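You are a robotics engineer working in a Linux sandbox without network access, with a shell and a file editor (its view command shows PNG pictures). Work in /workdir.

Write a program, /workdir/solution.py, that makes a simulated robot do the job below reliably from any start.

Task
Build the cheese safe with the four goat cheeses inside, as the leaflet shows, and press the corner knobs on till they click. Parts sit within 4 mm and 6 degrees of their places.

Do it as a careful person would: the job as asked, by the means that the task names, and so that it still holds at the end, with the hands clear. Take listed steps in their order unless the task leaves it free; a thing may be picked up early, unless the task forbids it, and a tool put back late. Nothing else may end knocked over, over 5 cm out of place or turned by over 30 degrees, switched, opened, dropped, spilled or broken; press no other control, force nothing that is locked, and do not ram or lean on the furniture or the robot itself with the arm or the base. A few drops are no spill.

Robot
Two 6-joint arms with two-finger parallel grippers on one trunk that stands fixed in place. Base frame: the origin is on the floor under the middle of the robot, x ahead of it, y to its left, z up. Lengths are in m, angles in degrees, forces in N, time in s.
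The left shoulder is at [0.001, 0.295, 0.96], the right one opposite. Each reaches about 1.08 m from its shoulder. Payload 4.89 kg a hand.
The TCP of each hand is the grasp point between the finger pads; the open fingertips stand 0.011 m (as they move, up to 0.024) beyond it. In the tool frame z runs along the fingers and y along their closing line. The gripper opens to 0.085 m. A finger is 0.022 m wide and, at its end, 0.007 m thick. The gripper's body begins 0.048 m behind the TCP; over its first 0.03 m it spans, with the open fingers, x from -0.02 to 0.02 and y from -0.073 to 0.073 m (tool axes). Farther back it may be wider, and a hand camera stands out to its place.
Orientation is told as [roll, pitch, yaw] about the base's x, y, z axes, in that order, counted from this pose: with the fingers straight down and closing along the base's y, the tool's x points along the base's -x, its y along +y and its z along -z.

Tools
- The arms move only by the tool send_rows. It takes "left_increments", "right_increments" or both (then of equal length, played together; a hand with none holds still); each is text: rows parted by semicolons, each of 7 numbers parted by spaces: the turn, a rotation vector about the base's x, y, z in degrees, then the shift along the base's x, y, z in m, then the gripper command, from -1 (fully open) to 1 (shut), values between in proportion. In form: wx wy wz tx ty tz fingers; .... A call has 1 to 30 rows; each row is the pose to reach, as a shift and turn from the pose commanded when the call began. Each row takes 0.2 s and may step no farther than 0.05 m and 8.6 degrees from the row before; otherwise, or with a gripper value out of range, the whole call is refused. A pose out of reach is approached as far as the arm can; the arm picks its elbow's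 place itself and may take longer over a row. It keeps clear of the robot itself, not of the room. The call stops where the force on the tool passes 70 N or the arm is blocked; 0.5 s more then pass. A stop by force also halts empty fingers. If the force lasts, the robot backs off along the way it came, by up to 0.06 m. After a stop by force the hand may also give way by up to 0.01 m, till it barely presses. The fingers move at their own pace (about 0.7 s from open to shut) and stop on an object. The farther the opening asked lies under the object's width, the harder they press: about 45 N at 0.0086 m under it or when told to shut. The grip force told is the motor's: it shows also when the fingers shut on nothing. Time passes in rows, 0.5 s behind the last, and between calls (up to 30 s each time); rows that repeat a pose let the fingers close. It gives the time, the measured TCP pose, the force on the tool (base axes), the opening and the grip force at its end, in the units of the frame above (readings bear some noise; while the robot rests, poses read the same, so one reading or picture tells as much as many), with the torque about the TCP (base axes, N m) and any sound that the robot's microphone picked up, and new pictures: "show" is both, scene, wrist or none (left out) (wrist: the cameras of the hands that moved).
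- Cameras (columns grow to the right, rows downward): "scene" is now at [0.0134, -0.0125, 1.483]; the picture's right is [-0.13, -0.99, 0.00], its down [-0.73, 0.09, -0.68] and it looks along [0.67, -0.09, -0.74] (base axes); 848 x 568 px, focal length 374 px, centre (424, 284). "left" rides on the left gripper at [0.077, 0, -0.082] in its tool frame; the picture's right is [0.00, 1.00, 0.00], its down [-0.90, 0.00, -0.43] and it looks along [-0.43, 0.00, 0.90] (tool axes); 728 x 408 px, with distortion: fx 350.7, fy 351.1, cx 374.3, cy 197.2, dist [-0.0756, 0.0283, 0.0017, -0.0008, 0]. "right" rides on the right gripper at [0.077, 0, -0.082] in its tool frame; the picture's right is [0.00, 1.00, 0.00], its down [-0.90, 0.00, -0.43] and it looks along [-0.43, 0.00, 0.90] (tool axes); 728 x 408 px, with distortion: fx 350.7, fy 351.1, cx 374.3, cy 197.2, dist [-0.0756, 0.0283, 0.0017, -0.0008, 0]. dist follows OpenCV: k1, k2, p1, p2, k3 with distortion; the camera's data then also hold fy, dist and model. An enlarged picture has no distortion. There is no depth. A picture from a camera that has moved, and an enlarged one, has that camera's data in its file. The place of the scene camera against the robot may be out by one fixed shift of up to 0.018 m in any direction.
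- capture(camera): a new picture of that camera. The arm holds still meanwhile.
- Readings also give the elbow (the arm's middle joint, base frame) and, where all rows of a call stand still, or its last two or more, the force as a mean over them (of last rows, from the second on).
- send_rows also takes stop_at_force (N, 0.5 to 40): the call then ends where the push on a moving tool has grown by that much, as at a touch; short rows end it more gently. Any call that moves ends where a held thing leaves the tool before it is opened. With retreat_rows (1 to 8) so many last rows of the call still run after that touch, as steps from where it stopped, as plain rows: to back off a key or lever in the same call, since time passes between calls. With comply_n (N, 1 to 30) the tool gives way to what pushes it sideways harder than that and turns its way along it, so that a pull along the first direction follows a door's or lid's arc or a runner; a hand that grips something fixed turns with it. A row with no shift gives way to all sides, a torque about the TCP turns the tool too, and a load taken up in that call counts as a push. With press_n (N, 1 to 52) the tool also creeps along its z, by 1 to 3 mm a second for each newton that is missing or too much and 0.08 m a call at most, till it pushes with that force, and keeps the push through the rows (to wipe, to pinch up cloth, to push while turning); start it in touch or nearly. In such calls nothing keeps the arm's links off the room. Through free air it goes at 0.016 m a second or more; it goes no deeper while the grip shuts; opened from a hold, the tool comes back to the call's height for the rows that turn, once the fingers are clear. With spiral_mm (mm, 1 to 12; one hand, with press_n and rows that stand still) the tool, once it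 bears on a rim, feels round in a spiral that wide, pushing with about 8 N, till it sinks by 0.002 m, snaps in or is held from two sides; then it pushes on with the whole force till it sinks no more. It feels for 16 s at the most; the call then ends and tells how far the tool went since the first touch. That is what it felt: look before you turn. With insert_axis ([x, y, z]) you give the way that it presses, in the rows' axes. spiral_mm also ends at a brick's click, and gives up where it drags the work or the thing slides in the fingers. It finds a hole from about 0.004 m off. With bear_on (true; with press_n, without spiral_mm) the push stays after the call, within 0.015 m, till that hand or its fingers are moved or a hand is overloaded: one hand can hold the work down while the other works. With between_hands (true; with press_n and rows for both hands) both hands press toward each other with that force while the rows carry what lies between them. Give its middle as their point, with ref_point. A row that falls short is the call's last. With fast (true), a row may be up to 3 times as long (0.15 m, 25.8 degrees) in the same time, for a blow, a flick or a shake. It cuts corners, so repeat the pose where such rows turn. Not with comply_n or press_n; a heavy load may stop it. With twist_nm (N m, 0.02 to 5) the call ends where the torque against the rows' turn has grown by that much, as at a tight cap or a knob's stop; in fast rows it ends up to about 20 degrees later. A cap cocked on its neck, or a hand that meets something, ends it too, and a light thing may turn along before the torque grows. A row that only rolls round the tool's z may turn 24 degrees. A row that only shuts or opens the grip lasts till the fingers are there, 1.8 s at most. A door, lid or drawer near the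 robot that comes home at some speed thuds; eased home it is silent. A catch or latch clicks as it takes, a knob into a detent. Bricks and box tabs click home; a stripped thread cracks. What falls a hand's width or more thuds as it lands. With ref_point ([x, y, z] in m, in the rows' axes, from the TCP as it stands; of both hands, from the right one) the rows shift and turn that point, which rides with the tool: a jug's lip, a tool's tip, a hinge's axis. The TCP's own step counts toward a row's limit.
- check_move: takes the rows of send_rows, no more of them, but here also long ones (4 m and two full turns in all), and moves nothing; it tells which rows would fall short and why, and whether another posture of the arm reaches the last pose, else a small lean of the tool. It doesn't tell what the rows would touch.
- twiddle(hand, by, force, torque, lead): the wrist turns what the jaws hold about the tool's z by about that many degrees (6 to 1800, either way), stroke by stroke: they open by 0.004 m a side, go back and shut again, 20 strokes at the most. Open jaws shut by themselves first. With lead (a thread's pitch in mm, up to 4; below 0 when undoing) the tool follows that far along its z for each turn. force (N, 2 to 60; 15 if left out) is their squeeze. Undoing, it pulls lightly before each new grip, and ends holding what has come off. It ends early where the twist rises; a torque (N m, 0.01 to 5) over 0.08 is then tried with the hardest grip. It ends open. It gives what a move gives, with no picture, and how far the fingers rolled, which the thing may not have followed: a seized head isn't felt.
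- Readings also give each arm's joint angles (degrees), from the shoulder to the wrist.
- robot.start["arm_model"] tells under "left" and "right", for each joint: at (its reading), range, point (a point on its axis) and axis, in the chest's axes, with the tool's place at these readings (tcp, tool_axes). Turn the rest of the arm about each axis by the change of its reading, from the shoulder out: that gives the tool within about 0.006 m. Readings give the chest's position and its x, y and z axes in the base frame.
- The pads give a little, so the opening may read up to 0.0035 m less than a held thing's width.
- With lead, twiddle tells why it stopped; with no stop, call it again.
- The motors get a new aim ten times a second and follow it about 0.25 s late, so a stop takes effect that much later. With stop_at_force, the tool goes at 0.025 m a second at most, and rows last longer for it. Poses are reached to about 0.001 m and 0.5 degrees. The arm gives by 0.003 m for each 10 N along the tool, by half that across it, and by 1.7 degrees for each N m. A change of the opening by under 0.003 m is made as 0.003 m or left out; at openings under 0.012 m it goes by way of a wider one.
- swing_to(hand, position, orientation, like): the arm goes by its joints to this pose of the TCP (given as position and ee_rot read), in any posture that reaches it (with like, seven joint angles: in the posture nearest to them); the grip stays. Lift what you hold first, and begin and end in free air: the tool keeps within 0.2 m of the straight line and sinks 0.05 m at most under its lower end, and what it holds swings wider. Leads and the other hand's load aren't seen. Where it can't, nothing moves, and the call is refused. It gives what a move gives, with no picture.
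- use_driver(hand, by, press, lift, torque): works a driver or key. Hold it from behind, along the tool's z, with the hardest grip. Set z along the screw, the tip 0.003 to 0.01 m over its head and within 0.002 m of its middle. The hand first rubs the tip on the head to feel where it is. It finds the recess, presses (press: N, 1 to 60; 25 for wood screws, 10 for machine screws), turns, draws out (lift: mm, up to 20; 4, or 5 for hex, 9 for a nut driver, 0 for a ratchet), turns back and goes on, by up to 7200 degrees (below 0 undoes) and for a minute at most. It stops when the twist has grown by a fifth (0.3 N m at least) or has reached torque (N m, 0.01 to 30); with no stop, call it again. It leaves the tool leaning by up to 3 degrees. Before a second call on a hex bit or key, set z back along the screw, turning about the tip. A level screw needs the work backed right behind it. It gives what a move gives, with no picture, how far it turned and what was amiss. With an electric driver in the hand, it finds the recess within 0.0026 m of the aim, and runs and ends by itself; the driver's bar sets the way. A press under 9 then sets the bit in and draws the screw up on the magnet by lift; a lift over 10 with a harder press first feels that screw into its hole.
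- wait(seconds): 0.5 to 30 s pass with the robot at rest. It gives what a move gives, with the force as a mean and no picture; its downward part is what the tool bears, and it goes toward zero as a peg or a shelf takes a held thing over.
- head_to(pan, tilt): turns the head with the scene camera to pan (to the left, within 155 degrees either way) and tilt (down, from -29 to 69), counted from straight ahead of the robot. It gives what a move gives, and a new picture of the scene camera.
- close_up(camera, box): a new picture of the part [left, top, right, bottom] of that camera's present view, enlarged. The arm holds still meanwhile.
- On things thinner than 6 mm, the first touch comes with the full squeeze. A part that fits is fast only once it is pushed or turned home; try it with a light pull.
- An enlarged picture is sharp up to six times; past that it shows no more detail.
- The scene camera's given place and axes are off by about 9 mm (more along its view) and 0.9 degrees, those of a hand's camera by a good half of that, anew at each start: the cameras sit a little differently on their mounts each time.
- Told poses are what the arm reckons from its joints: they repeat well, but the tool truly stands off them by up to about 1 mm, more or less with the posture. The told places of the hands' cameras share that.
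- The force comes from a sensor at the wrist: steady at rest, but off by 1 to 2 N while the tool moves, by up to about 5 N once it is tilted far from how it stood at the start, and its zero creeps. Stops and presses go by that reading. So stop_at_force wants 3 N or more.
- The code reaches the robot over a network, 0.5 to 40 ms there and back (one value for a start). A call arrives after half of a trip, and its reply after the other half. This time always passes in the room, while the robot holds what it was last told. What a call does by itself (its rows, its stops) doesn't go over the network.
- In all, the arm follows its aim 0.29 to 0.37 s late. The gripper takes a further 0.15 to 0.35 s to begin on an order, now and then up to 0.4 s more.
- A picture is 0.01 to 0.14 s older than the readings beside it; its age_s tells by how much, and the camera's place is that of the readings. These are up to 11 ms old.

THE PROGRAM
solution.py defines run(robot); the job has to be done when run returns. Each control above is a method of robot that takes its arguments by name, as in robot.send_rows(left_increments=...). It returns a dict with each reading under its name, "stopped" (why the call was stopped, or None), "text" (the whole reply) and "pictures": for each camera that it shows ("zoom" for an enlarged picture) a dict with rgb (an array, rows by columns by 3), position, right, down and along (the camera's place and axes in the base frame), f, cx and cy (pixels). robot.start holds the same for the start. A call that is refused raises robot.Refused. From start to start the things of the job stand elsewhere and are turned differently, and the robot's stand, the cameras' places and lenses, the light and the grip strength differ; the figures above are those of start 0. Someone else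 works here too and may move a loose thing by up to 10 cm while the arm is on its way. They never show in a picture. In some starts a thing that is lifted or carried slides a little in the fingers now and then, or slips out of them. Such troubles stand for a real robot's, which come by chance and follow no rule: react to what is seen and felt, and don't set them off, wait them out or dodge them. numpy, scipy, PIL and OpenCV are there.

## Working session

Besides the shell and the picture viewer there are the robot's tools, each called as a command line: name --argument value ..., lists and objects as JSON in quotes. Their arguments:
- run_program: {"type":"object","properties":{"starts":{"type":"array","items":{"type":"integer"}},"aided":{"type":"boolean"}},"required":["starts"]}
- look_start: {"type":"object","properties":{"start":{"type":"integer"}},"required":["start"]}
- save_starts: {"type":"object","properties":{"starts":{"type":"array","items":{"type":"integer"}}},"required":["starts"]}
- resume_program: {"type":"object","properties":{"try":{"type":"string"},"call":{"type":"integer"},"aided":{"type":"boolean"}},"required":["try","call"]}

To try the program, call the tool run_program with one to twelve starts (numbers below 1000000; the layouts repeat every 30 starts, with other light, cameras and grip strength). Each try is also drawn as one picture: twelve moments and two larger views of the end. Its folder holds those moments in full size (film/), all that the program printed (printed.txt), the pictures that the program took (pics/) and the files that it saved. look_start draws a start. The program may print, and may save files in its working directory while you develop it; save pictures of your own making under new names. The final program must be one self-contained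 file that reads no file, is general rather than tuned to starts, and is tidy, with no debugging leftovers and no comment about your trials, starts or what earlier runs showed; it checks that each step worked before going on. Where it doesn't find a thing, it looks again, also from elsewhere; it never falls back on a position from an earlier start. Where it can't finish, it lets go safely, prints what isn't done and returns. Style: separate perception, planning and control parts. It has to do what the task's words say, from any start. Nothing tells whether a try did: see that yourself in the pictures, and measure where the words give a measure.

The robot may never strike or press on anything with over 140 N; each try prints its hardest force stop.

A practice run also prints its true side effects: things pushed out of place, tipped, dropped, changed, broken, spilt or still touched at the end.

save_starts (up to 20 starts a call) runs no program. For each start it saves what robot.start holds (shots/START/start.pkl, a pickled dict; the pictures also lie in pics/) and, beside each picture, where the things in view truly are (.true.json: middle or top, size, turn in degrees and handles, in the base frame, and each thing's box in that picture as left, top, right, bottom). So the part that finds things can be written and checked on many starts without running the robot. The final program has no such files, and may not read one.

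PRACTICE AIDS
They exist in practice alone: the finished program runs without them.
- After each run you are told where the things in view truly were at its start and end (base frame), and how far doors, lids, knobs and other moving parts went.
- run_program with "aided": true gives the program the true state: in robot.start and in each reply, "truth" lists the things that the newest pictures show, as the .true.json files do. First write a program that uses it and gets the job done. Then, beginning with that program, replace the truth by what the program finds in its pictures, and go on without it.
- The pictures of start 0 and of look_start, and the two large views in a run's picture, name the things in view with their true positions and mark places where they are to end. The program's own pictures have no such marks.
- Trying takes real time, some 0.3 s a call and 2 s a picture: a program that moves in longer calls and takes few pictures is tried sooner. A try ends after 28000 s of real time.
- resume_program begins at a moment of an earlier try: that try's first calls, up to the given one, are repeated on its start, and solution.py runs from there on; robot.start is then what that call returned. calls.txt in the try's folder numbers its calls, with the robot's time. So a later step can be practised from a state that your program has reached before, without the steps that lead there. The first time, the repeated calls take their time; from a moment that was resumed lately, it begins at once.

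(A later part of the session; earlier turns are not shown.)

```bash
cd /workdir; cat src/60_build.py
```

```text
class Scout:
    """Takes the right hand's camera over the board, and keeps the world up to date by what it shows."""

    HEIGHT = 0.3
    # Places along the board, with the camera's heading and lean, from which it is overlooked.
    STATIONS = ((0.03, 30, 10), (0.4, 45, 20), (0.28, 60, 10), (0.12, 135, 0), (-0.15, 165, 0), (-0.31, 105, 0),
                (-0.3, 45, 10))
    MORE_STATIONS = ((-0.1, 20, 10), (0.2, 10, 10), (0, 90, 0), (-0.4, 90, 0))
    SEARCH_ORDER = (ROOF, RACK, CHEESE, FRONT, PANEL, POST, KNOB)

    def __init__(self, robot):
        self.robot = robot
        self.arm = Arm(robot, "right")
        self.world = self.planner = None

    def find_work(self):
        """The board, roughly, from the head's camera."""
        for direction in (None, (0, 45), (-30, 45), (30, 45)):
            reply = (self.robot.capture(camera="scene") if direction is None
                     else self.robot.head_to(pan=direction[0], tilt=direction[1]))
            view = View(reply["pictures"]["scene"])
            floor = find_floor(view)
            if floor is not None:
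                return find_board([view], floor)
        raise Mishap("the safe's floor wasn't found")

    def travel(self, goal, opening, obstacles=None):
        skin = hand(max(opening, self.arm.opening)).skin
        route = self.planner.route(self.arm.aim, goal, skin, obstacles or self.planner.obstacles())
        if route is None:
            raise Mishap("there is no free way for the hand")
        self.arm.opening = opening
        self.arm.move(*route.rows)

    def look_at(self, target, heading, lean, height=HEIGHT):
        """A view of the target, from above whatever is missing and may stand there."""
        planner, obstacles = self.planner, self.planner.obstacles(extra=self.world.unknown())
        for height in (height, self.HEIGHT):
            goal = planner.viewpoint(target, yaw_of(self.world.board.pose) + heading, lean, obstacles, height)
            if goal is not None:
                above = planner.clearance(self.arm.aim[None], hand(FULL_OPENING).skin, obstacles)[0] > 0
                self.travel(goal, FULL_OPENING, obstacles if above else None)
                return self.arm.look()
        raise Mishap("the board can't be overlooked")

    def overlook(self, along, heading, lean):
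        return self.look_at(apply(self.world.board.pose, along * X), heading, lean)

    def calibrate(self, views):
        """Measures the safe's floor, and by it the true place of the hand's camera."""
        for view in views:
            floor = find_floor(view)
            if floor is not None:
                fit = calibrate(FLOOR.shape, floor, views)
                self.arm.mount = views[0].mount
                note("mount", self.arm.mount, fit)
                if fit.convincing:
                    return levelled(fit.pose)
        raise Mishap("the safe's floor couldn't be measured from near by")

    def survey(self):
        """Finds the board, the safe's floor and all the parts, and learns their colours."""
        self.world = world = World(self.find_work())
        self.planner = Rescue(Kinematics(self.robot.start, "right"), Kinematics(self.robot.start, "left"), world)
        views = [self.overlook(*station) for station in self.STATIONS]
        world.set_board(find_board(views, self.calibrate(views)))
        for station in (*self.MORE_STATIONS, None):
            for kind in self.SEARCH_ORDER:
                if kind in (ROOF, POST):
                    world.align(views)
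                world.search(kind, views)
            if world.read_label(views) and not world.unknown() or station is None:
                break
            views.append(self.overlook(*station))
        world.palette = Palette(views, world.scenery())
        note("surveyed", world)

    def look_for(self, kind):
        """Looks for the missing parts of a kind: first where one was last seen, then all over the board."""
        world, origin = self.world, self.world.last_seen
        along = apply(inverse(world.board.pose), origin[:3, 3])[0]
        stations = sorted(self.STATIONS + self.MORE_STATIONS, key=lambda station: abs(station[0] - along))
        stations = [(along, heading, 10) for heading in (160, 90, 20)] + stations
        views = []
        for first in range(0, len(stations), 3):
            views += [self.overlook(*station) for station in stations[first:first + 3]]
            world.align(views[first:])
            world.notice_knocks(kind, views[first:])
            for part in world.suspects(kind, views):
                world.loose.append(part)
                if not self.inspect(part, origin):
                    world.loose.remove(part)
                elif not world.missing(kind):
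                    return

    def inspect(self, part, origin):
        """Measures a part that may lie any way up from two sides; tells whether it is there."""
        height, views = 0.1 + 1.2 * part.kind.shape.radius, []
        for headings in ((10, 110), (60, 160)):
            views += [self.look_at(part.middle, heading, 15, height) for heading in headings]
            witnesses = self.world.measure_fallen(part, views, origin)
            if witnesses != 1:
                break
        return witnesses > 1

    def review(self, kind):
        """Looks from above at where the safe stands, and at which parts of this kind are in it."""
        for heading in (60, 120, 15):
            along = apply(inverse(self.world.board.pose), self.world.floor[:3, 3])[0]
            views = [self.overlook(along, heading, 0)]
            fit = self.world.measure_safe(views)
            if fit.convincing:
                self.world.take_stock(kind, fit.pose, views)
                return
        raise Mishap("the safe isn't to be found")


class Builder(Scout):
    """Carries out the leaflet's steps, and checks each."""

    PARKED = shift((0.35, 0.55, 1.2)) @ DOWN
    # For each new look at a part that hasn't gone in: where around its place it is tried.
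    PROBES = (((0, 0),), ((0, 0), (1.5, 0), (-1.5, 0), (0, 1.5), (0, -1.5)),
              ((0, 0), (1.7, 1.7), (-1.7, -1.7), (1.7, -1.7), (-1.7, 1.7), (3, 0), (-3, 0), (0, 3), (0, -3)),
              ((0, 0),))
    PATIENCE = 3  # how often the same mishap may recur with one kind of part

    def __init__(self, robot):
        super().__init__(robot)
        self.helper = Arm(robot, "left")
        self.job = None     # the job whose part is in the right hand
        self.offer = None   # the job whose part is in the left hand
        self.dropped = False  # whether a part has fallen since the cheeses were last seen in their places

    def build(self):
        self.helper.move(self.PARKED)
        self.survey()
        for kind in LEAFLET_STEPS:
            self.fill(kind)
        self.review(KNOB)
        self.fill(KNOB)
        self.secure_knobs()

    def unfinished(self):
        """The parts that aren't in their places, in words."""
        counts = [(kind, len(self.world.free_slots(kind) if self.world else kind.slots)) for kind in LEAFLET_STEPS]
        return ", ".join(f"{count} x {kind.name}" for kind, count in counts if count)

    def fill(self, kind):
        """Puts in all the parts of one kind."""
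        mishaps = collections.Counter()
        while self.world.free_slots(kind):
            note("checkpoint", self)
            try:
                self.place(self.pick(kind))
            except Mishap as mishap:
                mishaps[str(mishap)] += 1
                if mishaps[str(mishap)] > self.PATIENCE:
                    raise
                print(f"Trying again: {mishap}.")
                note("mishap", str(mishap))
                with contextlib.suppress(Mishap):
                    self.let_go()
                    self.review(kind)
            else:
                if self.dropped and kind in (POST, PANEL, FRONT):
                    self.tidy_cheeses()

    def tidy_cheeses(self):
        """Puts back those cheeses that a falling part has knocked off their places."""
        self.dropped = False
        try:
            self.review(CHEESE)
            self.fill(CHEESE)
        except Mishap as mishap:
            print(f"Going on although {mishap}.")
            self.let_go()

    def give_up(self):
        """Frees both hands, and takes them away from the work."""
        with contextlib.suppress(Mishap):
            self.let_go()
        with contextlib.suppress(Mishap):
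            self.overlook(*self.STATIONS[0])
        if self.offer:
            self.helper.play(self.planner.helper.lowest(self.offer, self.helper.aim), stop_at_force=3)
            with contextlib.suppress(Mishap):
                self.open_helper(self.offer)
                self.park_helper()

    # ---- Taking a part ----

    def pick(self, kind):
        """Takes a loose part of this kind so that it can be put in, and returns that job."""
        for _ in range(12):
            job = self.next_job(kind)
            if job and self.sight(job) and self.grasp(job):
                if self.offer:
                    self.open_helper(self.offer)
                    self.park_helper()
                if job.slot is not None:
                    return job
                if kind.stand:
                    self.hand_over(job)
                else:
                    self.set_down(job, self.planner.rest(job))
        raise Mishap(f"no {kind.name} could be taken")

    def next_job(self, kind):
        """What to take next: the part in the other hand, else a fallen one, else one that stands; or None as yet."""
        world, planner = self.world, self.planner
        if self.offer:
            part = self.present(self.offer)
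            return planner.choose([part], self.arm.aim) or planner.catch(part, part.pose)
        self.park_helper()
        if world.missing(kind):
            self.look_for(kind)
        fallen = [part for part in world.loose_parts(kind) if part.views]
        for part in fallen:
            job = planner.choose([part], self.arm.aim) or planner.catch(part, part.pose) or planner.removal(part)
            if job or self.drag(part):
                return job
        job = planner.choose([part for part in world.loose_parts(kind) if not part.views], self.arm.aim)
        if job is None:
            reason = "can't be reached" if world.loose_parts(kind) else "isn't to be found"
            for part in fallen:
                world.lose(part)
            raise Mishap(f"a {kind.name} {reason}")
        return job

    def sight(self, job):
        """Goes before the part and measures it from there; tells whether all is as the job was planned for."""
        look, _, expected = job.approach()
        self.travel(look, job.opening)
        view = self.arm.look()
        found = self.world.measure_loose(job.part, view)
        closing = job.approach()[2]
        as_planned = distance(expected, closing) < 0.006 and turn_between(expected, closing) < 8
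        return not self.world.notice_moves([view], job.part) and found and as_planned

    def grasp(self, job):
        """Goes down round the part and closes the fingers; tells whether they hold it."""
        arm, (look, entry, closing) = self.arm, job.approach()
        arm.play(backed_off(look, -0.02), entry, closing, stop_at_force=4)
        if distance(arm.pose, closing) > 0.025:  # too far out for the fingers to have met the part
            arm.play(entry, closing, stop_at_force=4)
        if distance(arm.pose, closing) < 0.003 and arm.grip(job):
            rotation, vector = difference(np.eye(4), inverse(closing) @ arm.pose)
            job.grip = job.grip @ displaced(np.eye(4), rotation * Y, vector * (X + Z))
            self.job = job
            return True
        note("missed", job, closing)
        self.planner.misses.append(closing)
        arm.opening = job.opening
        arm.move(arm.aim, shift((entry - closing)[:3, 3]) @ arm.aim, look)
        if job.part.views:
            self.world.lose(job.part)
        else:
            self.world.measure_loose(job.part, arm.look())
        return False

    def release(self, job, goal=None):
        """Opens the fingers and draws the hand back along them."""
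        self.job = None
        self.arm.open_and_leave(job.opening, backed_off(self.arm.aim, stand_off(job.kind)) if goal is None else goal)

    def let_go(self):
        """Frees the right hand; a part that it still holds is set down, upright if that can be done."""
        arm, job, planner = self.arm, self.job, self.planner
        with contextlib.suppress(Mishap):
            self.park_helper()
        for place_for in (planner.rest, planner.any_rest):
            if self.job and arm.holds(job):
                with contextlib.suppress(Mishap):
                    self.set_down(job, place_for(job))
        if self.job:
            self.job, self.dropped = None, True
            self.world.lose(job.part, under=arm.pose @ inverse(job.grip))
            if arm.holds(job):
                arm.play(planner.lowest(job, arm.aim), stop_at_force=3)
                self.release(job)

    # ---- Setting a fallen part upright ----

    def set_down(self, job, pose):
        """Puts the part in hand down at a pose, from where it can be taken anew."""
        arm, world, part = self.arm, self.world, job.part
        if pose is None:
            raise Mishap(f"there is no place for the {job.kind.name}")
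        lift = self.planner.lift(part, pose)
        self.carry(job, raised(pose @ job.grip, lift))
        propped = any(world.stands_in(Part(job.kind, pose), stand) for stand in world.stands)
        if propped:
            self.check_grip(job, arm.look())
            self.lower(job, pose @ job.grip, lift - HOVER, self.PROBES[1])
        else:
            arm.push_down(pose @ job.grip, 3)
        if tilt_of(pose) > 45 or job.kind.stand and not propped:
            world.lose(part, under=pose)
        elif pose is not part.pose:
            part.pose, part.views = at_height(levelled(pose), world.board.pose), ()
        self.release(job)

    def drag(self, part):
        """Drags a flat panel out over the edge of the board, if there is a way; tells whether it tried."""
        arm, plan = self.arm, self.planner.drag(part)
        if plan is None:
            return False
        tools, goal = plan
        self.travel(raised(tools[0], 0.04), self.planner.DRAG_OPENING)
        arm.move(raised(tools[0], HOVER))
        arm.push_down(tools[0], 4)
        arm.play(*(at_height(tool, arm.aim) for tool in tools[1:]), press_n=5)
        arm.move(raised(arm.aim, 0.04))
        part.pose, part.views = goal, ()
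        if not self.inspect(part, goal):
            self.world.lose(part)
        return True

    def hand_over(self, job):
        """Gives the part in the right hand to the left one."""
        for _ in range(4):
            meeting, planned_grip = self.planner.meeting(job), job.grip
            if meeting is None:
                break
            pose, grip = meeting
            self.carry(job, pose @ job.grip)
            self.check_grip(job, self.arm.look())
            if distance(job.grip, planned_grip) < 0.004:
                if self.take_over(Job(job.part, grip), self.arm.pose @ inverse(job.grip)):
                    self.release(job)
                    return
                self.planner.helper.misses.append(pose @ grip)
        raise Mishap(f"the {job.kind.name} can't be handed over")

    def take_over(self, offer, pose):
        """Has the left hand grip a part that is held at a pose; tells whether it does, or is parked again."""
        helper, tool = self.helper, pose @ offer.grip
        with contextlib.suppress(Mishap):
            self.move_helper(backed_off(tool, TAKING_WAY), wide_opening(offer.kind))
            if helper.play(tool, stop_at_force=4) and distance(helper.pose, tool) < 0.003 and helper.grip(offer):
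                self.offer, offer.part.pose = offer, pose
                self.mind_helper()
                return True
            self.open_helper(offer)
        note("not taken", helper.readings["text"])
        self.park_helper()
        return False

    def present(self, offer):
        """Has the left hand hold its part upright for the right one, each time in another way. Returns the part."""
        helper, world, part = self.helper, self.world, offer.part
        world.lose(part)
        world.loose.append(part)
        self.overlook(*self.STATIONS[0])
        route = self.planner.showing(offer, helper.aim, self.arm_bodies())
        if route is None:
            raise Mishap(f"the {part.kind.name} can't be held upright")
        helper.play(*route.rows)
        offer.shown.append(route.rows[-1])
        self.mind_helper()
        part.pose, part.views = helper.pose @ inverse(offer.grip), ()
        if not helper.holds(offer):
            self.offer, self.dropped = None, True
            world.lose(part, under=part.pose)
            raise Mishap(f"the {part.kind.name} has slipped out of the fingers")
        if self.inspect(part, part.pose):
            offer.grip = inverse(part.pose) @ helper.pose
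        part.pose = helper.pose @ inverse(offer.grip)
        return part

    def arm_bodies(self):
        """The right arm with what it holds, for the left one to keep clear of."""
        held = [(self.job.kind.body, self.arm.pose @ inverse(self.job.grip))] if self.job else []
        return self.planner.kinematics.bodies(self.arm.pose, round(self.arm.width, 3)) + held

    def mind_helper(self):
        """Tells the world where the left arm is, for the right one to keep clear of."""
        helper = self.helper
        bodies = self.planner.helper.kinematics.bodies(helper.pose, round(helper.width, 3))
        self.world.helper = bodies if distance(helper.pose, self.PARKED) > 0.01 else []

    def move_helper(self, goal, opening):
        self.world.helper = []
        obstacles = self.planner.obstacles(extra=self.arm_bodies())
        route = self.planner.helper.route(self.helper.aim, goal, hand(opening).skin, obstacles)
        try:
            if route is None:
                raise Mishap("there is no free way for the other hand")
            self.helper.opening = opening
            self.helper.move(*route.rows)
        finally:
            self.mind_helper()

    def open_helper(self, offer):
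        """Opens the left hand and draws it back along its fingers."""
        self.offer = None
        self.helper.open_and_leave(wide_opening(offer.kind), backed_off(self.helper.aim, TAKING_WAY))

    def park_helper(self):
        """Takes the left hand out of the way, unless it holds a part."""
        if not self.offer and distance(self.helper.pose, self.PARKED) > 0.01:
            self.move_helper(self.PARKED, self.helper.opening)

    # ---- Putting a part in ----

    def place(self, job):
        """Carries the part in hand to its slot, puts it in, and checks that it sits there."""
        arm, world, kind = self.arm, self.world, job.kind
        self.carry(job, job.hover(world.floor))
        arm.sounds["snap"], finish = 0, self.click_on if kind is KNOB else self.press_home
        for probes in self.PROBES:
            seated = self.line_up(job)
            if self.lower(job, seated, kind.travel, probes if kind.travel else probes[:1]) and finish(job, seated):
                break
            arm.move(*steps(arm.aim, raised(seated, entry_height(kind)), 0.01), job.hover(world.floor))
        else:
            raise Mishap(f"the {kind.name} doesn't go in")
        world.lose(job.part)
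        world.built.append((kind, job.slot))
        self.release(job)
        views = [arm.look()]
        fit = world.measure_safe(views)
        world.take_stock(kind, fit.pose if fit.convincing else world.floor, views)
        if (kind, job.slot) not in world.built:
            raise Mishap(f"the {kind.name} didn't stay in its place")

    def carry(self, job, goal):
        """Lifts the part clear of what it stands in, and takes it to the goal."""
        arm = self.arm
        for _ in range(3):
            lifted = raised(arm.aim, self.planner.lift(job.part, arm.aim @ inverse(job.grip)))
            route = self.planner.carry_route(job, lifted, goal)
            if route is None:
                raise Mishap(f"there is no free way for the {job.kind.name}")
            if arm.play(*steps(arm.aim, lifted, 0.008), lifted, *route.rows, goal):
                return
            self.check_grip(job, arm.look())
        raise Mishap(f"the arm was {arm.readings['stopped']}")

    def check_grip(self, job, view):
        """Makes sure that the part is still in the hand, and measures how it sits there."""
        if not self.arm.holds(job):
            raise Mishap(f"the {job.kind.name} has slipped out of the fingers")
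        tool = self.arm.pose
        fit = measure_held(job.kind, job.grip, tool, [view], self.world.bodies(job.part))
        note("held", job, fit, tool, self.world)
        if fit.convincing:
            job.grip = inverse(fit.pose) @ tool

    def line_up(self, job):
        """Holds the part over its place by what the camera shows of both. Returns the tool's pose at the seat."""
        arm, world = self.arm, self.world
        for _ in range(4):
            view = arm.look()
            self.check_grip(job, view)
            safe = world.measure_safe([view], job.part, [(job.kind.body, arm.pose @ inverse(job.grip))])
            note("safe", safe, job, arm.pose)
            if safe.quality < 0.5:
                raise Mishap("the safe isn't where it was")
            hover = job.hover(safe.pose)
            rotation, vector = difference(arm.pose, hover)
            if np.linalg.norm(vector) < 0.005 and np.linalg.norm(rotation) < 2:
                break
            self.carry(job, hover)
        return safe.pose @ job.seat @ job.grip

    def lower(self, job, seated, travel, probes):
        """Lowers the part at each probe (mm aside) in turn; tells whether it got past the rim of its place."""
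        arm, kind = self.arm, job.kind
        if np.linalg.norm((arm.aim - seated)[:2, 3]) > 0.01:
            arm.move(at_height(seated, arm.aim))
        for probe in probes:
            gap = arm.push_down(shift(self.world.floor[:3, :2] @ probe / 1000) @ seated, kind.force)
            note("gap", kind.name, probe, gap)
            if not arm.holds(job):
                raise Mishap(f"the {kind.name} has slipped out of the fingers")
            if gap < max(travel - 0.004, 0.0025):
                return True
            arm.move(raised(arm.aim, 0.006))
        return False

    def press_home(self, job, seated):
        """Presses the part on where it stands a little proud, and tells whether it is at its seat."""
        arm, kind = self.arm, job.kind
        gap = arm.pose[2, 3] - seated[2, 3]
        if kind.travel and 0.0015 < gap < 0.016:
            gap = arm.push_down(at_height(arm.aim, seated), kind.press)
            note("pressed", kind.name, gap)
        return gap < 0.0025

    def click_on(self, job, seated):
        """Makes a knob click. Where the fingers slid on it first, their shut tips press it on."""
        arm = self.arm
        if arm.sounds["snap"]:
            return True
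        if arm.pose[2, 3] - seated[2, 3] > 0.0035:
            return False
        top = apply(self.world.floor @ job.seat, KNOB.height * Z)
        on_top = backed_off(frame(arm.aim[:3, :3], top), fingertip(0.0))
        self.world.lose(job.part, under=on_top)
        self.release(job, raised(on_top, HOVER))
        arm.set_opening(0.0)
        self.press_knob(on_top)
        return True

    def press_knob(self, on_top):
        gap = self.arm.push_down(on_top, KNOB.press)
        note("pressed from above", gap, self.arm.sounds)
        if not self.arm.sounds["snap"] and gap > 0.002:
            self.arm.move(backed_off(self.arm.aim, 0.03))
            raise Mishap("a knob doesn't click")

    def secure_knobs(self):
        """Presses those knobs again that may not be home: all of them if one was heard to come loose."""
        for slot in range(len(KNOB.slots)) if self.arm.sounds["pop"] else self.world.proud:
            on_top = self.planner.knob_press(slot)
            if on_top is None:
                raise Mishap("a knob can't be pressed")
            self.travel(raised(on_top, 2 * HOVER), 0.0)
            self.arm.sounds["snap"] = 0
            self.press_knob(on_top)
            self.arm.move(raised(on_top, 4 * HOVER))


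def run(robot):
    builder = Builder(robot)
    try:
        builder.build()
    except Mishap as mishap:
        print(f"Stopped because {mishap}.")
        if builder.world:
            builder.give_up()
    else:
        if not builder.unfinished():
            print("The cheese safe is built.")
    if builder.unfinished():
        print(f"Not in place: {builder.unfinished()}.")
```

```bash
cd /workdir; cat src/20_kit.py src/36_stray.py
```

```text
@dataclass(frozen=True)
class Hold:
    """How the fingers take a part. Heights count from the part's underside."""

    height: float   # middle of the stretch that the pads close on
    depth: float    # how far the fingertips reach past that
    lowest: float   # no fingertip goes lower
    width: float    # the part's width between the pads
    opening: float  # the opening to come and go with
    step: float     # degrees between the directions in which the fingers may close
    leans: tuple    # how far the fingers may lean about that line, toward the camera's side and from it
    squeeze: float = None  # the grip force for a soft part; others get the full grip


@dataclass(frozen=True)
class Catch:
    """How the fingers can take a part that has fallen."""

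    opening: float         # the opening to come with
    places: tuple          # poses on the part; the fingers come down their z and close along their y
    leans: tuple           # how far the fingers may lean about that y
    depths: tuple          # how far the fingertips may reach past a place, the best first
    skews: tuple = (0,)    # how far the pads may slant to the faces until the part is lifted
    offsets: tuple = (0,)  # how far the part may lie off their middle until they close


@dataclass(frozen=True, eq=False)
class Kind:
    """A sort of part. Its frame lies in the middle of its underside, with z up."""

    name: str
    shape: Shape         # as the cameras see it
    body: Shape          # a simpler form, to keep clear of
    contrasts: tuple     # (upright solid, height, tone): how a section stands out from around it
    symmetry: float      # it is the same after this turn; 0 if it is round
    slots: tuple = ()    # its places in the safe, in the floor's frame
    hold: Hold = None
    catch: Catch = None
    lookalike: float = 0  # it looks much the same after this turn
    echoes: tuple = ()   # and after these shifts
    flips: tuple = ()    # and from afar, once it has fallen, after these turns about its middle
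    clear: float = 0.65  # with less of its outline on edges than this, it may have fallen over
    gauze: Shape = None
    stand: Shape = None  # what props it up on the board
    travel: float = 0    # the way from where it can first touch the safe to its place
    force: float = 4     # the push with which it is put in
    press: float = 18    # the push that takes it home where it sticks
    aside: float = 0     # how far off its place it is held for the camera to see past it

    @property
    def half_width(self):
        return np.abs(self.body.corners[:, :2]).max()

    @property
    def height(self):
        return self.body.corners[:, 2].max()


LIGHTER, BROWNER = (0.12, 0, 0), (-0.3, 0.25, -0.25)
YELLOWER, GREYER = (0, 0.1, 0), (0, -0.1, 0)
GREENER, REDDER = (0, 0, 0.15), (0, 0, -0.5)

CORNERS = ((-1, -1), (1, -1), (1, 1), (-1, 1))
POST_PITCH = 0.075
FLOOR_TOP, SLATE_TOP, RACK_TOP, WALL_TOP, ROOF_TOP, PIN_TOP = 0.03, 0.0305, 0.0415, 0.147, 0.157, 0.168


def on_each_side(offset):
    """A place at the front of the safe, and the same at its right, back and left."""
    return tuple(turn(angle * Z) @ shift(offset) for angle in (0, 90, 180, 270))


def in_each_corner(pitch, height):
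    return tuple(shift((a * pitch, b * pitch, height)) for a, b in CORNERS)


def spun(heights, step):
    return tuple(shift(height * Z) @ turn(spin * Z) for height in heights for spin in range(0, 360, step))


def either_way(least, most):
    return tuple(lean for lean in range(-most, most + 1, 15) if abs(lean) >= least)


def describe_floor():
    plate, slate = block(0.095, 0.095, 0, FLOOR_TOP), block(0.063, 0.063, FLOOR_TOP, SLATE_TOP)
    holes = [square(0.0061, FLOOR_TOP, (a * POST_PITCH, b * POST_PITCH)) for a, b in CORNERS]
    return Kind("floor", Shape([plate], [square(0.063, SLATE_TOP), *holes]), Shape([plate]),
                ((plate, FLOOR_TOP, YELLOWER), (slate, SLATE_TOP, GREYER)), symmetry=90)


def describe_rack():
    slats = [box((-0.062, 0.062), (y - 0.0055, y + 0.0055), (0.007, 0.011))
             for y in np.linspace(-0.0565, 0.0565, 8)]
    handle = [turned_solid((0.006, 0.011), (0.006, 0.05)),
              turned_solid((0.006, 0.05), (0.008, 0.057), (0.008, 0.0666), (0.004, 0.069))]
    grate = block(0.062, 0.062, 0, 0.011)
    return Kind("rack", Shape(slats + handle), Shape([grate, peg(0.008, 0.011, 0.069)]),
                ((grate, 0.011, YELLOWER),), symmetry=180, lookalike=90, slots=(shift(SLATE_TOP * Z),),
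                echoes=(0.016 * Y, -0.016 * Y), flips=(90 * Z,),
                hold=Hold(0.062, 0.012, 0.02, 0.016, 0.04, 15, (-30, 30)),
                catch=Catch(0.03, spun((0.061,), 15), either_way(0, 90), (0.01,)))


def describe_cheese():
    wheel = turned_solid((0.0232, 0), (0.025, 0.005), (0.025, 0.017), (0.0235, 0.0213), (0.0231, 0.0218),
                         (0.0225, 0.022))
    return Kind("cheese", Shape([wheel]), Shape([peg(0.025, 0, 0.022)]), ((wheel, 0.018, LIGHTER),),
                symmetry=0, slots=in_each_corner(0.033, RACK_TOP), force=3, clear=0.75,
                hold=Hold(0.012, 0.008, 0.004, 0.0496, 0.062, 15, (-45, 45), squeeze=6),
                catch=Catch(0.06, spun((0.011,), 15), either_way(0, 90), (0.008, 0.003)))


def describe_post():
    """The grooves face +x and +y."""
    span = (0.019, 0.136)
    column = [box((-0.01, 0.005), (-0.01, 0.005), span), box((0.005, 0.01), (-0.01, -0.004), span),
              box((-0.01, -0.004), (0.005, 0.01), span), box((0.004, 0.01), (0.004, 0.01), span)]
    tenon = Solid(np.vstack([square(0.0045, 0), square(0.006, 0.003), square(0.006, 0.019)]))
    pin = turned_solid((0.004, 0.136), (0.004, 0.154), (0.00225, 0.157))
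    shaft, socket = block(0.01, 0.01, *span), block(0.015, 0.015, 0, 0.016)
    return Kind("post", Shape([*column, tenon, pin]), Shape([shaft, tenon, peg(0.004, 0.136, 0.157)]),
                ((socket, 0.004, BROWNER), (socket, 0.014, BROWNER),
                 (shaft, 0.03, LIGHTER), (shaft, 0.08, YELLOWER), (shaft, 0.134, LIGHTER)),
                symmetry=360, lookalike=90, slots=on_each_side((-POST_PITCH, -POST_PITCH, 0.011)),
                echoes=tuple(step * 0.01 * Z for step in (-2, -1, 1, 2)), flips=(180 * X, 90 * Z, 180 * Z, 270 * Z),
                hold=Hold(0.122, 0.013, 0.03, 0.02, 0.036, 90, (-30, 30)),
                catch=Catch(0.032, spun(np.linspace(0.028, 0.127, 12), 90), either_way(30, 150),
                            (0.008, 0.003, -0.002, -0.0055), (0, 15, -15), (0, 0.004, -0.004)),
                stand=Shape([socket]), travel=0.019, force=8)


def describe_panel(name, tone, slots, symmetry, trim=()):
    """The panel runs along x, and -y is its outer side."""
    rails = [block(0.056, 0.0035, 0, 0.012), block(0.056, 0.0035, 0.105, 0.117)]
    stiles = [Solid([[side * x, face * (0.0035 - bevel), z] for face in (-1, 1)
                     for z, bevel in ((0, 0.0015), (0.003, 0), (0.114, 0), (0.117, 0.0015))
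                     for x in (0.056, 0.0693 - bevel)]) for side in (-1, 1)]
    clips = [box((x - 0.01, x + 0.01), (-0.01, 0.01), (0, 0.013)) for x in (-0.05, 0.05)]
    joints = [np.array([(x, -0.003, 0.117), (x, 0.003, 0.117)]) for x in (-0.056, 0.056)]
    sheet = block(0.0693, 0.0035, 0, 0.117)
    edges = tuple(shift(0.0585 * Z) @ turn(side * Y) @ shift((along, 0, out - 0.006)) @ turn(spin * Z)
                  for side, out in ((0, 0.0585), (90, 0.0693), (180, 0.0585), (270, 0.0693))
                  for along in (-0.04, -0.02, 0, 0.02, 0.04) for spin in (0, 180))
    return Kind(name, Shape([*rails, *stiles, *trim], joints), Shape([sheet, *trim]),
                ((sheet, 0.007, tone), (sheet, 0.112, tone), *((stile, 0.06, tone) for stile in stiles)),
                symmetry, slots, lookalike=180,
                echoes=tuple(step * 0.0045 * X for step in (-3, -2, -1, 1, 2, 3)),
                flips=(180 * X, 180 * Y, 180 * Z, 90 * Y), gauze=Shape([block(0.056, 0.0005, 0.012, 0.105)]),
                hold=Hold(0.111, 0.012, 0.03, 0.007, 0.026, 180, (-25, 25)), stand=Shape(clips),
                catch=Catch(0.022, edges, either_way(0, 45), (0.012, 0.007, 0.003, 0), (0, 18, -18, 32, -32),
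                            (0, 0.004, -0.004)),
                travel=WALL_TOP - FLOOR_TOP, force=8)


def describe_roof():
    plate = block(0.095, 0.095, 0, 0.01)
    handle = [turned_solid((0.009, 0.01), (0.009, 0.02)),
              turned_solid((0.009, 0.02), (0.014, 0.024), (0.014, 0.036), (0.009, 0.04))]
    holes = [circle(0.0046, 0.01, (a * POST_PITCH, b * POST_PITCH), 16) for a, b in CORNERS]
    return Kind("roof", Shape([plate, *handle], [circle(0.015, 0.01), *holes]),
                Shape([plate, peg(0.014, 0.01, 0.04)]),
                ((plate, 0.01, YELLOWER), (handle[1], 0.032, BROWNER)), symmetry=90,
                slots=(shift(WALL_TOP * Z),), hold=Hold(0.03, 0.01, 0.014, 0.028, 0.05, 5, (-60, -30)),
                catch=Catch(0.042, spun((0.03,), 15), either_way(0, 75), (0.01, 0.005)),
                travel=PIN_TOP - WALL_TOP, force=12, aside=0.1)


def describe_knob():
    dome = [(0.00985 * np.cos(angle), 0.012 + 0.011 * np.sin(angle))
            for angle in np.radians((0, 18, 36, 54, 72, 85))]
    cap = turned_solid((0.00985, 0), *dome)
    return Kind("knob", Shape([cap]), Shape([peg(0.01, 0, 0.023)]), ((cap, 0.011, BROWNER),),
                symmetry=0, slots=in_each_corner(POST_PITCH, ROOF_TOP),
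                hold=Hold(0.008, 0.005, 0.003, 0.0197, 0.038, 15, (-25, 25)), clear=0.85,
                catch=Catch(0.032, spun((0.007,), 15), either_way(0, 120), (0.007, 0.0035, 0.002)),
                flips=(180 * X, *(angle * axis for angle in (45, 90, 135) for axis in circle(1, 0, sides=8))),
                travel=PIN_TOP - ROOF_TOP, force=12, press=38)


LABEL = box((-0.031, 0.031), (-0.0038, -0.003), (0.106, 0.116))
CATCH = box((-0.004, 0.004), (-0.0135, -0.003), (0.002, 0.01))
WALLS = on_each_side((0, -POST_PITCH, FLOOR_TOP))

FLOOR = describe_floor()
RACK = describe_rack()
CHEESE = describe_cheese()
POST = describe_post()
PANEL = describe_panel("gauze panel", GREENER, WALLS[1:], 180)
FRONT = describe_panel("front panel", REDDER, WALLS[:1], 360, (LABEL, CATCH))
ROOF = describe_roof()
KNOB = describe_knob()
LEAFLET_STEPS = (RACK, CHEESE, POST, PANEL, FRONT, ROOF, KNOB)

DOWN = turn(180 * Y)
CAMERA_PLACE = np.array([0.077, 0, -0.082])
FULL_OPENING = 0.085
FINGER_HALF_WIDTH = 0.011


def fingertip(opening):
    """How far the fingertips stand beyond the tool's centre; they move on an arc."""
    return np.sqrt(0.0575 ** 2 - (opening / 2 - 0.0055) ** 2) - 0.033


def open_pads():
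    """The pads of the open fingers as the hand's camera sees them: rubber and backing, with round ends."""
    tip, radius = 0.0103, 0.005
    side = [(FINGER_HALF_WIDTH, tip - 0.0375),
            *((FINGER_HALF_WIDTH - radius * (1 - np.cos(angle)), tip - radius * (1 - np.sin(angle)))
              for angle in np.radians((0, 30, 60, 90)))]
    return Shape([Solid([(a * x, b * (FULL_OPENING / 2 + y), z) for a in (-1, 1) for x, z in side for y in layer])
                  for b in (-1, 1) for layer in ((0, 0.0012), (0.0014, 0.0064))])


@functools.lru_cache(maxsize=None)
def fingers(opening):
    """The two fingers in the tool's frame: pad, finger, inner and outer link of each."""
    tip, inner, spread = fingertip(opening), opening / 2, opening / FULL_OPENING
    knuckle_y, knuckle_z = 0.064 + 0.009 * np.sqrt(spread), -0.064 - 0.024 * spread
    pad = [(FINGER_HALF_WIDTH, inner + y, tip + z) for y in (0, 0.007) for z in (0, -0.0375)]
    finger = [(x, inner + y, tip + z) for x, y, z in (
        (0.008, 0.007, -0.008), (0.008, 0.013, -0.016), (0.0135, 0.001, -0.039), (0.0135, 0.013, -0.039),
        (0.0135, 0.031, -0.047), (0.0135, 0.031, -0.058), (0.0135, 0.001, -0.058))]
    inner_link = [(0.02, y, z) for y, z in (
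        (inner + 0.003, tip - 0.04), (inner + 0.013, tip - 0.042), (inner + 0.013, tip - 0.05),
        (0.021, -0.08), (0.006, -0.08), (0.006, -0.072))]
    outer_link = [(0.022, y, z) for y, z in (
        (inner + 0.031, tip - 0.047), (knuckle_y, knuckle_z + 0.004), (knuckle_y, knuckle_z - 0.006),
        (0.03, -0.092), (0.02, -0.06))]
    return Shape([Solid([(a * x, side * y, z) for a in (-1, 1) for x, y, z in piece])
                  for side in (-1, 1) for piece in (pad, finger, inner_link, outer_link)])


@functools.lru_cache(maxsize=None)
def hand(opening):
    """The whole hand in the tool's frame: fingers, palm, body and camera."""
    camera = apply(shift(CAMERA_PLACE) @ turn(-25.4 * Y), block(0.022, 0.026, -0.032, 0.004).corners)
    return fingers(opening) + Shape([block(0.022, 0.04, -0.08, -0.048), peg(0.04, -0.15, -0.075), Solid(camera)])



class Palette:
    """The tones in which each sort of thing shows, learnt from views of known scenery.

    Scenery is a list of (sort, shape, pose); what lies outside it is of the sort None.
    """

    LOW, PITCH, BINS = (2.4, -0.7, -1.3), (0.1, 0.04, 0.04), (34, 55, 50)

    def __init__(self, views, scenery):
        counts = collections.defaultdict(lambda: np.zeros(self.BINS, np.float32))
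        for view in views:
            cells = self.cells(view)
            for sort, mask in self.masks(view, scenery)[0].items():
                inside = cv2.erode(mask, np.ones((3, 3))) * view.uncovered > 0
                np.add.at(counts[sort].reshape(-1), cells[inside], 1)
        self.chances = {sort: ndimage.gaussian_filter(count, (2, 1, 1)).ravel() / max(count.sum(), 1)
                        for sort, count in counts.items()}

    def cells(self, view):
        indices = np.moveaxis((view.tones - self.LOW) / self.PITCH, -1, 0).astype(int)
        return np.ravel_multi_index(indices, self.BINS, mode="clip")

    @staticmethod
    def masks(view, scenery):
        """Where the view shows each sort of thing, and how far ahead."""
        things, depths = view.render([body for _, *body in scenery])
        sorts = [sort for sort, *_ in scenery] + [None]
        return {sort: np.array([other == sort for other in sorts], np.uint8)[things] for sort in set(sorts)}, depths

    def evidence(self, kind, view, scenery):
        """For each pixel, from -1 to 1, how much better a part of this kind explains it than the scenery does."""
        cells, (masks, depths) = self.cells(view), self.masks(view, scenery)
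        expected = np.max([self.chances[sort][cells] * cv2.dilate(mask, np.ones((5, 5)))
                           for sort, mask in masks.items() if sort in self.chances], axis=0)
        odds = (self.chances[kind][cells] + 1e-5) / (expected + 1e-5)
        return np.tanh(np.log(odds) / 2) * view.uncovered, depths * view.uncovered.clip(1e-6)


class Volume:
    """For each cell of the room over an area, how much the views speak for a stray part of a kind there."""

    def __init__(self, kind, views, scenery, palette, area, heights):
        self.kind, self.pitch = kind, area.pitch
        self.origin = area.pose @ shift((area.xs[0], area.ys[0], heights[0]))
        layers = np.arange(*heights, area.pitch)
        total = np.zeros((len(layers), *area.grid().shape[:2]), np.float32)
        count = np.ones_like(total)
        for view in views:
            maps = np.float32(np.dstack(palette.evidence(kind, view, scenery)).clip(max=9))
            for index, height in enumerate(layers):
                grid = area.grid(height)
                evidence, depth = np.moveaxis(view.sample(maps, grid), -1, 0)
                shown = (grid - view.pose[:3, 3]) @ view.pose[:3, 2] < depth * (depth > 0.01)
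                total[index] += shown * np.where(evidence < 0, 1.5 * evidence, evidence)
                count[index] += shown
        self.cells = (total / count).T

    def scores(self, cells, rotations, middles):
        """The mean of the cells that the part fills in each pose, given in the volume's own frame."""
        points = rotations.as_matrix() @ (self.kind.shape.core - self.kind.shape.centre).T + middles[..., None]
        indices = np.moveaxis(points / self.pitch + 0.5, 1, 0).astype(int)
        inside = ((indices >= 0) & (indices < np.reshape(cells.shape, (3, 1, 1)))).all(axis=0)
        return np.where(inside, cells.ravel()[np.ravel_multi_index(indices, cells.shape, mode="clip")], -1).mean(axis=1)

    def guesses(self, count):
        """Up to count rough poses in which the part fills the best cells, each at another place, the best first."""
        shape, generator = self.kind.shape, np.random.default_rng(0)
        sharp = ndimage.gaussian_filter(self.cells, 0.6)
        blurred = ndimage.gaussian_filter(ndimage.maximum_filter(sharp, 3), 1)
        seeds = np.argwhere(sharp > max(0.12, 0.4 * sharp.max())) * self.pitch
        if not len(seeds):
            return []
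        rotations = Rotation.random(60000, generator)
        middles = (generator.choice(seeds, len(rotations))
                   - rotations.apply(generator.choice(shape.core, len(rotations)) - shape.centre))
        best = np.argsort(-self.scores(blurred, rotations, middles))[:400]
        rotations, middles = rotations[best], middles[best]
        for cells, stride in ((blurred, 0.008), (blurred, 0.004), (sharp, 0.003), (sharp, 0.0015)):
            scores = self.scores(cells, rotations, middles)
            for _ in range(50):
                nudges = generator.normal(0, stride, (2, *middles.shape)) * (generator.random((2, *middles.shape)) < 0.5)
                turned, moved = rotations * Rotation.from_rotvec(nudges[0] / shape.radius), middles + nudges[1]
                new = self.scores(cells, turned, moved)
                better = new > scores
                rotations[better], middles[better], scores[better] = turned[better], moved[better], new[better]
        chosen = []
        for index in np.argsort(-scores):
            if scores[index] > 0.08 and all(np.linalg.norm(middles[index] - middles[other]) > 0.02 for other in chosen):
                chosen.append(index)
        note("guesses", self.kind.name, scores[chosen[:count]])
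        return [self.origin @ frame(rotations[index].as_matrix(), middles[index]) @ shift(-shape.centre)
                for index in chosen[:count]]


def settled(kind, pose, earlier):
    """Of the poses in which a part lies alike, that nearest to an earlier one.

    A round part gets its y level, and is quite upright if it is nearly so. A cheese may lie on either face.
    """
    if kind.symmetry:
        alike = [pose @ turn(angle * Z) for angle in range(0, 360, kind.symmetry)]
        return min(alike, key=lambda option: turn_between(option, earlier))
    if kind is CHEESE and tilt_of(pose) > 90:
        pose = pose @ about(kind.shape.centre, 180 * X)
    tilt = tilt_of(pose) * (tilt_of(pose) * kind.shape.radius > 0.17)
    heading = np.degrees(np.arctan2(pose[1, 2], pose[0, 2])) * (tilt > 0)
    return shift(kind.shape.middle(pose)) @ turn(heading * Z) @ turn(tilt * Y) @ shift(-kind.shape.centre)


def measure_freely(kind, guess, views, others, doubt):
    """The fit of a part that may lie any way up, about that far from the guess."""
    swing = np.degrees(doubt / kind.shape.radius)
    reaches = [reach for reach in (0.008, 0.005, 0.003, 0.0015, 0.001) if reach <= 2 * doubt]
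    return fit_shape(kind.shape, guess, views, (doubt, doubt, doubt, swing, swing, swing if kind.symmetry else 0),
                     others, axes=guess @ shift(kind.shape.centre), reaches=reaches)


def landed(kind, pose, supports):
    """The pose raised or lowered a little, so that the part rests on one of the bodies."""
    poses = [raised(pose, height) for height in np.arange(-0.024, 0.04, 0.002)]
    return next((pose for pose in poses if not overlaps(kind, pose, supports, 0.001)), pose)


def measure_stray(kind, guess, views, others, ground, origin):
    """Fits a fallen part in each way that it may be turned.

    Of equal fits, that wins which is more upright, or has its foot nearer the origin that it fell from.
    The way that a post's grooves face is told by how much of its outline shows as edges.
    """

    def merit(fit):
        habit = -0.2 * distance(fit.pose, origin) if kind.stand else 0.03 * fit.pose[2, 2]
        sunk = overlaps(kind, fit.pose, [ground, *others], 0.004)
        return fit.quality + habit - 0.2 * sunk + 0.1 * (kind is FRONT and label_evidence(fit.pose, views, others))

    upright = shift(kind.shape.middle(guess)) @ turn(yaw_of(guess) * Z) @ shift(-kind.shape.centre)
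    starts = [guess, landed(kind, upright, [ground, *others])]
    best = max((measure_freely(kind, start, views, others, 0.004) for start in starts), key=merit)
    for _ in range(3):
        starts = [*(about(kind.shape.centre, flip) for flip in kind.flips), *map(shift, kind.echoes)]
        rival = max((measure_freely(kind, best.pose @ start, views, others, 0.003) for start in starts),
                    key=merit, default=best)
        if merit(rival) <= merit(best):
            break
        best = rival
    if kind is not POST:
        return best
    facings = [measure_freely(kind, best.pose @ turn(angle * Z), views, others, 0.001) for angle in (0, 90, 180, 270)]
    note("post facings", [round(fit.evidence) for fit in facings], [round(turn_between(fit.pose, guess)) for fit in facings])
    return max(facings, key=lambda fit: fit.evidence + 20 * (turn_between(fit.pose, guess) < 45))
```

```bash
cd /workdir; grep -v "^   #" runs/025_start399/log.txt | cut -c1-220 | sed -n 1,140p
```

```text
  board [0.06, 0.43] -0.152 0.188 (np.float64(-0.44599999999999984), np.float64(0.44200000000000006))
  pads [ 0.     -0.0002  0.0025] 0.7858
mount (11.2 1.6 -2.4 mm; -0.0 0.2 0.7) q 0.88 floor [ 0.8232 -0.2687  0.7424] 
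  board [0.09, 0.47] -0.144 0.184 (np.float64(-0.4380000000000001), np.float64(0.43799999999999994))
  facings roof [1218] False
  found roof 0 0.8143 4607.933 4
  facings rack [2528, -2031] False
  found rack 0 0.829 9062.3863 4
  facings cheese [150] False
  found cheese 0 0.9014 426.0 4
  facings cheese [184] False
  found cheese 0 0.9481 462.0 3
  facings cheese [180] False
  found cheese 0 0.9412 459.0 4
  facings cheese [151] False
  found cheese 0 0.9669 363.0 3
  facings front panel [1040, 876] [np.float64(0.31), np.float64(-0.26)]
  found front panel 0 0.8113 3979.643 4
  facings gauze panel [710] False
  found gauze panel 1 0.8374 2472.0 3
  facings gauze panel [686] False
  found gauze panel 0 0.8224 2517.0 3
  facings gauze panel [689] False
  found gauze panel 0 0.8848 2058.0 3
  facings post [414, 229, 23, 209] False
  found post 0 0.7695 1887.0 4
  facings post [332, 187, 11, 165] False
  found post 0 0.8227 1218.0 3
  facings post [443, 245, -67, 135] False
  found post 0 0.8059 1731.0 4
  facings post [487, 322, 128, 266] False
  found post 0 0.8658 1542.0 4
  facings knob [101] False
  found knob 0 0.9419 258.0 4
  facings knob [82] False
  found knob 0 0.8889 243.0 4
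  facings knob [76] False
  found knob 0 0.9385 195.0 3
  facings knob [80] False
  found knob 0 0.9286 210.0 3
  label [np.float64(0.3073783828766818), np.float64(-0.2630013924404505)]
found {'rack': 1, 'chees': 4, 'post': 4, 'gauze': 3, 'front': 1, 'roof': 1, 'knob': 4}
   roof [0.3404 0.0501 0.0002] 0.0 
   rack [-0.2999  0.1049 -0.0005] -0.0 
   cheese [ 0.1498 -0.1052  0.0001] 0.0 
   cheese [ 0.2303 -0.1051 -0.0001] 0.0 
   cheese [ 0.3106 -0.1051 -0.    ] 0.0 
   cheese [ 0.3907 -0.1051 -0.0001] 0.0 
   front panel [-0.2499 -0.062   0.0004] 89.9 
   gauze panel [-0.3059 -0.062   0.0006] 90.1 
   gauze panel [-0.3619 -0.0621  0.0005] 89.9 
   gauze panel [-0.418  -0.0618  0.0003] 89.8 
   post [0.145  0.0253 0.0005] 0.7 
   post [ 0.1449 -0.0347  0.0005] -0.0 
   post [0.2002 0.0258 0.0002] 0.1 
   post [ 0.2001 -0.0344  0.0001] 0.4 
   knob [-0.14   -0.0481  0.0004] 0.0 
   knob [-0.14   -0.1081  0.0004] 0.0 
   knob [-0.195  -0.0481  0.0002] 0.0 
   knob [-0.1951 -0.1081  0.0003] 0.0 
== call 16 t 19 cpu 15 built 0
  job rack 0 0 45 0 190.6587
  option 18.7361 8
  job rack 0 0 60 0 191.4023
  facings rack [1944, -1671] False
 loose rack q 0.93/5085 (0.2 0.3 0.4 mm; 0.0 0.0 -0.0) 
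 MISSED rack [0.6886 0.019  0.8168]
  facings rack [-355, -2355] False
  facings rack [1773, -1861] False
  found rack 0 0.9177 4821.0281 1
 loose rack q 0.92/4821 (-55.2 -4.1 0.3 mm; 0.0 0.0 6.4) 
  job rack 0 0 45 0 223.687
  option 26.8739 14
  job rack 0 0 60 0 224.437
  facings rack [1816, -1716] False
 loose rack q 0.91/5094 (-0.2 -0.2 -0.0 mm; 0.0 0.0 0.0) 
 held rack q 0.92/5428 vs grip (0.5 0.1 -0.1 mm; 0.1 -0.1 -0.0) 
 safe q 0.99/1259  part vs seat (0.3 -0.2 11.5 mm; -0.0 -0.3 0.1)
  gap rack (0, 0) -0.0003
 placed rack 0 q 0.90/4887 (0.2 0.0 -0.3 mm; 0.0 -0.0 0.0) 
== call 31 t 56 cpu 18 built 1
  job cheese 3 15 105 0 127.9889
  option 68.9288 13
  job cheese 3 0 120 5 129.3487
  option 72.6579 12
  job cheese 3 0 315 -15 138.3213
  option 76.3097 12
  job cheese 3 285 45 5 147.6195
  facings cheese [139] False
 loose cheese q 0.96/336 (0.3 0.8 0.0 mm; 0.0 0.0 0.0) 
 held cheese q 0.95/240 vs grip (-0.0 0.1 -12.0 mm; 0.1 0.0 -0.0) 
 safe q 0.97/1170  part vs seat (0.5 -0.2 0.1 mm; 0.1 0.1 0.0)
 held cheese q 0.84/330 vs grip (-0.0 -0.1 0.0 mm; 0.1 0.0 -0.0) 
 safe q 0.96/998  part vs seat (0.1 0.7 12.2 mm; 0.2 0.1 0.0)
  gap cheese (0, 0) -0.0009
 placed cheese 3 q 0.95/309 (0.5 -0.2 -0.3 mm; 0.0 0.0 0.0) 
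== call 43 t 82 cpu 28 built 2
  job cheese 1 0 135 0 159.3374
  option 73.3233 13
  job cheese 1 15 105 0 168.1859
  option 54.0014 7
  job cheese 1 345 345 -5 178.8879
  option 84.3624 13
  job cheese 1 45 255 0 187.6859
  facings cheese [141] False
 loose cheese q 0.97/333 (-0.3 0.4 -0.1 mm; 0.0 0.0 0.0) 
 held cheese q 0.90/378 vs grip (-0.1 0.1 0.3 mm; 0.1 0.0 -0.0) 
 safe q 0.94/1658  part vs seat (-1.0 -0.4 12.1 mm; 0.1 -0.1 -0.3)
  gap cheese (0, 0) -0.0012
 placed cheese 1 q 0.92/336 (0.1 0.3 0.0 mm; 0.0 0.0 -0.0) 
 placed cheese 3 q 0.86/129 (0.2 -0.6 -0.5 mm; -0.0 -0.0 0.0) 
== call 53 t 102 cpu 33 built 3
  job cheese 2 0 45 5 212.9543
  option 86.0762 14
  job cheese 2 0 60 5 218.0283
  option 85.636 13
  job cheese 2 15 195 -5 223.0302
  option 88.4235 14
  job cheese 2 0 240 -5 227.2159
  facings cheese [148] False
 loose cheese q 1.00/330 (-0.1 0.3 0.1 mm; 0.0 0.0 0.0) 
 held cheese q 0.93/288 vs grip (0.2 0.2 0.0 mm; 0.0 -0.0 -0.0) 
 safe q 0.97/962  part vs seat (0.2 0.7 12.0 mm; 0.3 0.1 0.0)
  gap cheese (0, 0) -0.0011
 placed cheese 1 q 0.97/399 (0.1 0.6 0.0 mm; 0.0 -0.0 0.0) 
 placed cheese 2 q 0.92/258 (-0.4 0.1 -0.3 mm; 0.0 -0.0 0.0) 
 placed cheese 3 q 0.94/390 (0.5 -0.1 -0.4 mm; -0.0 0.0 0.0) 
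== call 63 t 126 cpu 40 built 4
  job cheese 0 0 60 25 276.5576
  option 78.5169 12
  job cheese 0 0 45 25 276.8048
  option 94.4584 14
  job cheese 0 0 240 -25 284.4528
  option 83.0589 13
  job cheese 0 15 195 -25 287.9094
  facings cheese [140] False
 loose cheese q 0.99/318 (-0.1 0.7 -0.1 mm; 0.0 0.0 0.0) 
 held cheese q 0.90/315 vs grip (0.3 0.4 0.2 mm; -0.6 0.3 0.0) 
 safe q 0.71/1953  part vs seat (0.8 -0.7 12.6 mm; -0.7 0.3 -0.3)
  gap cheese (0, 0) -0.0013
```

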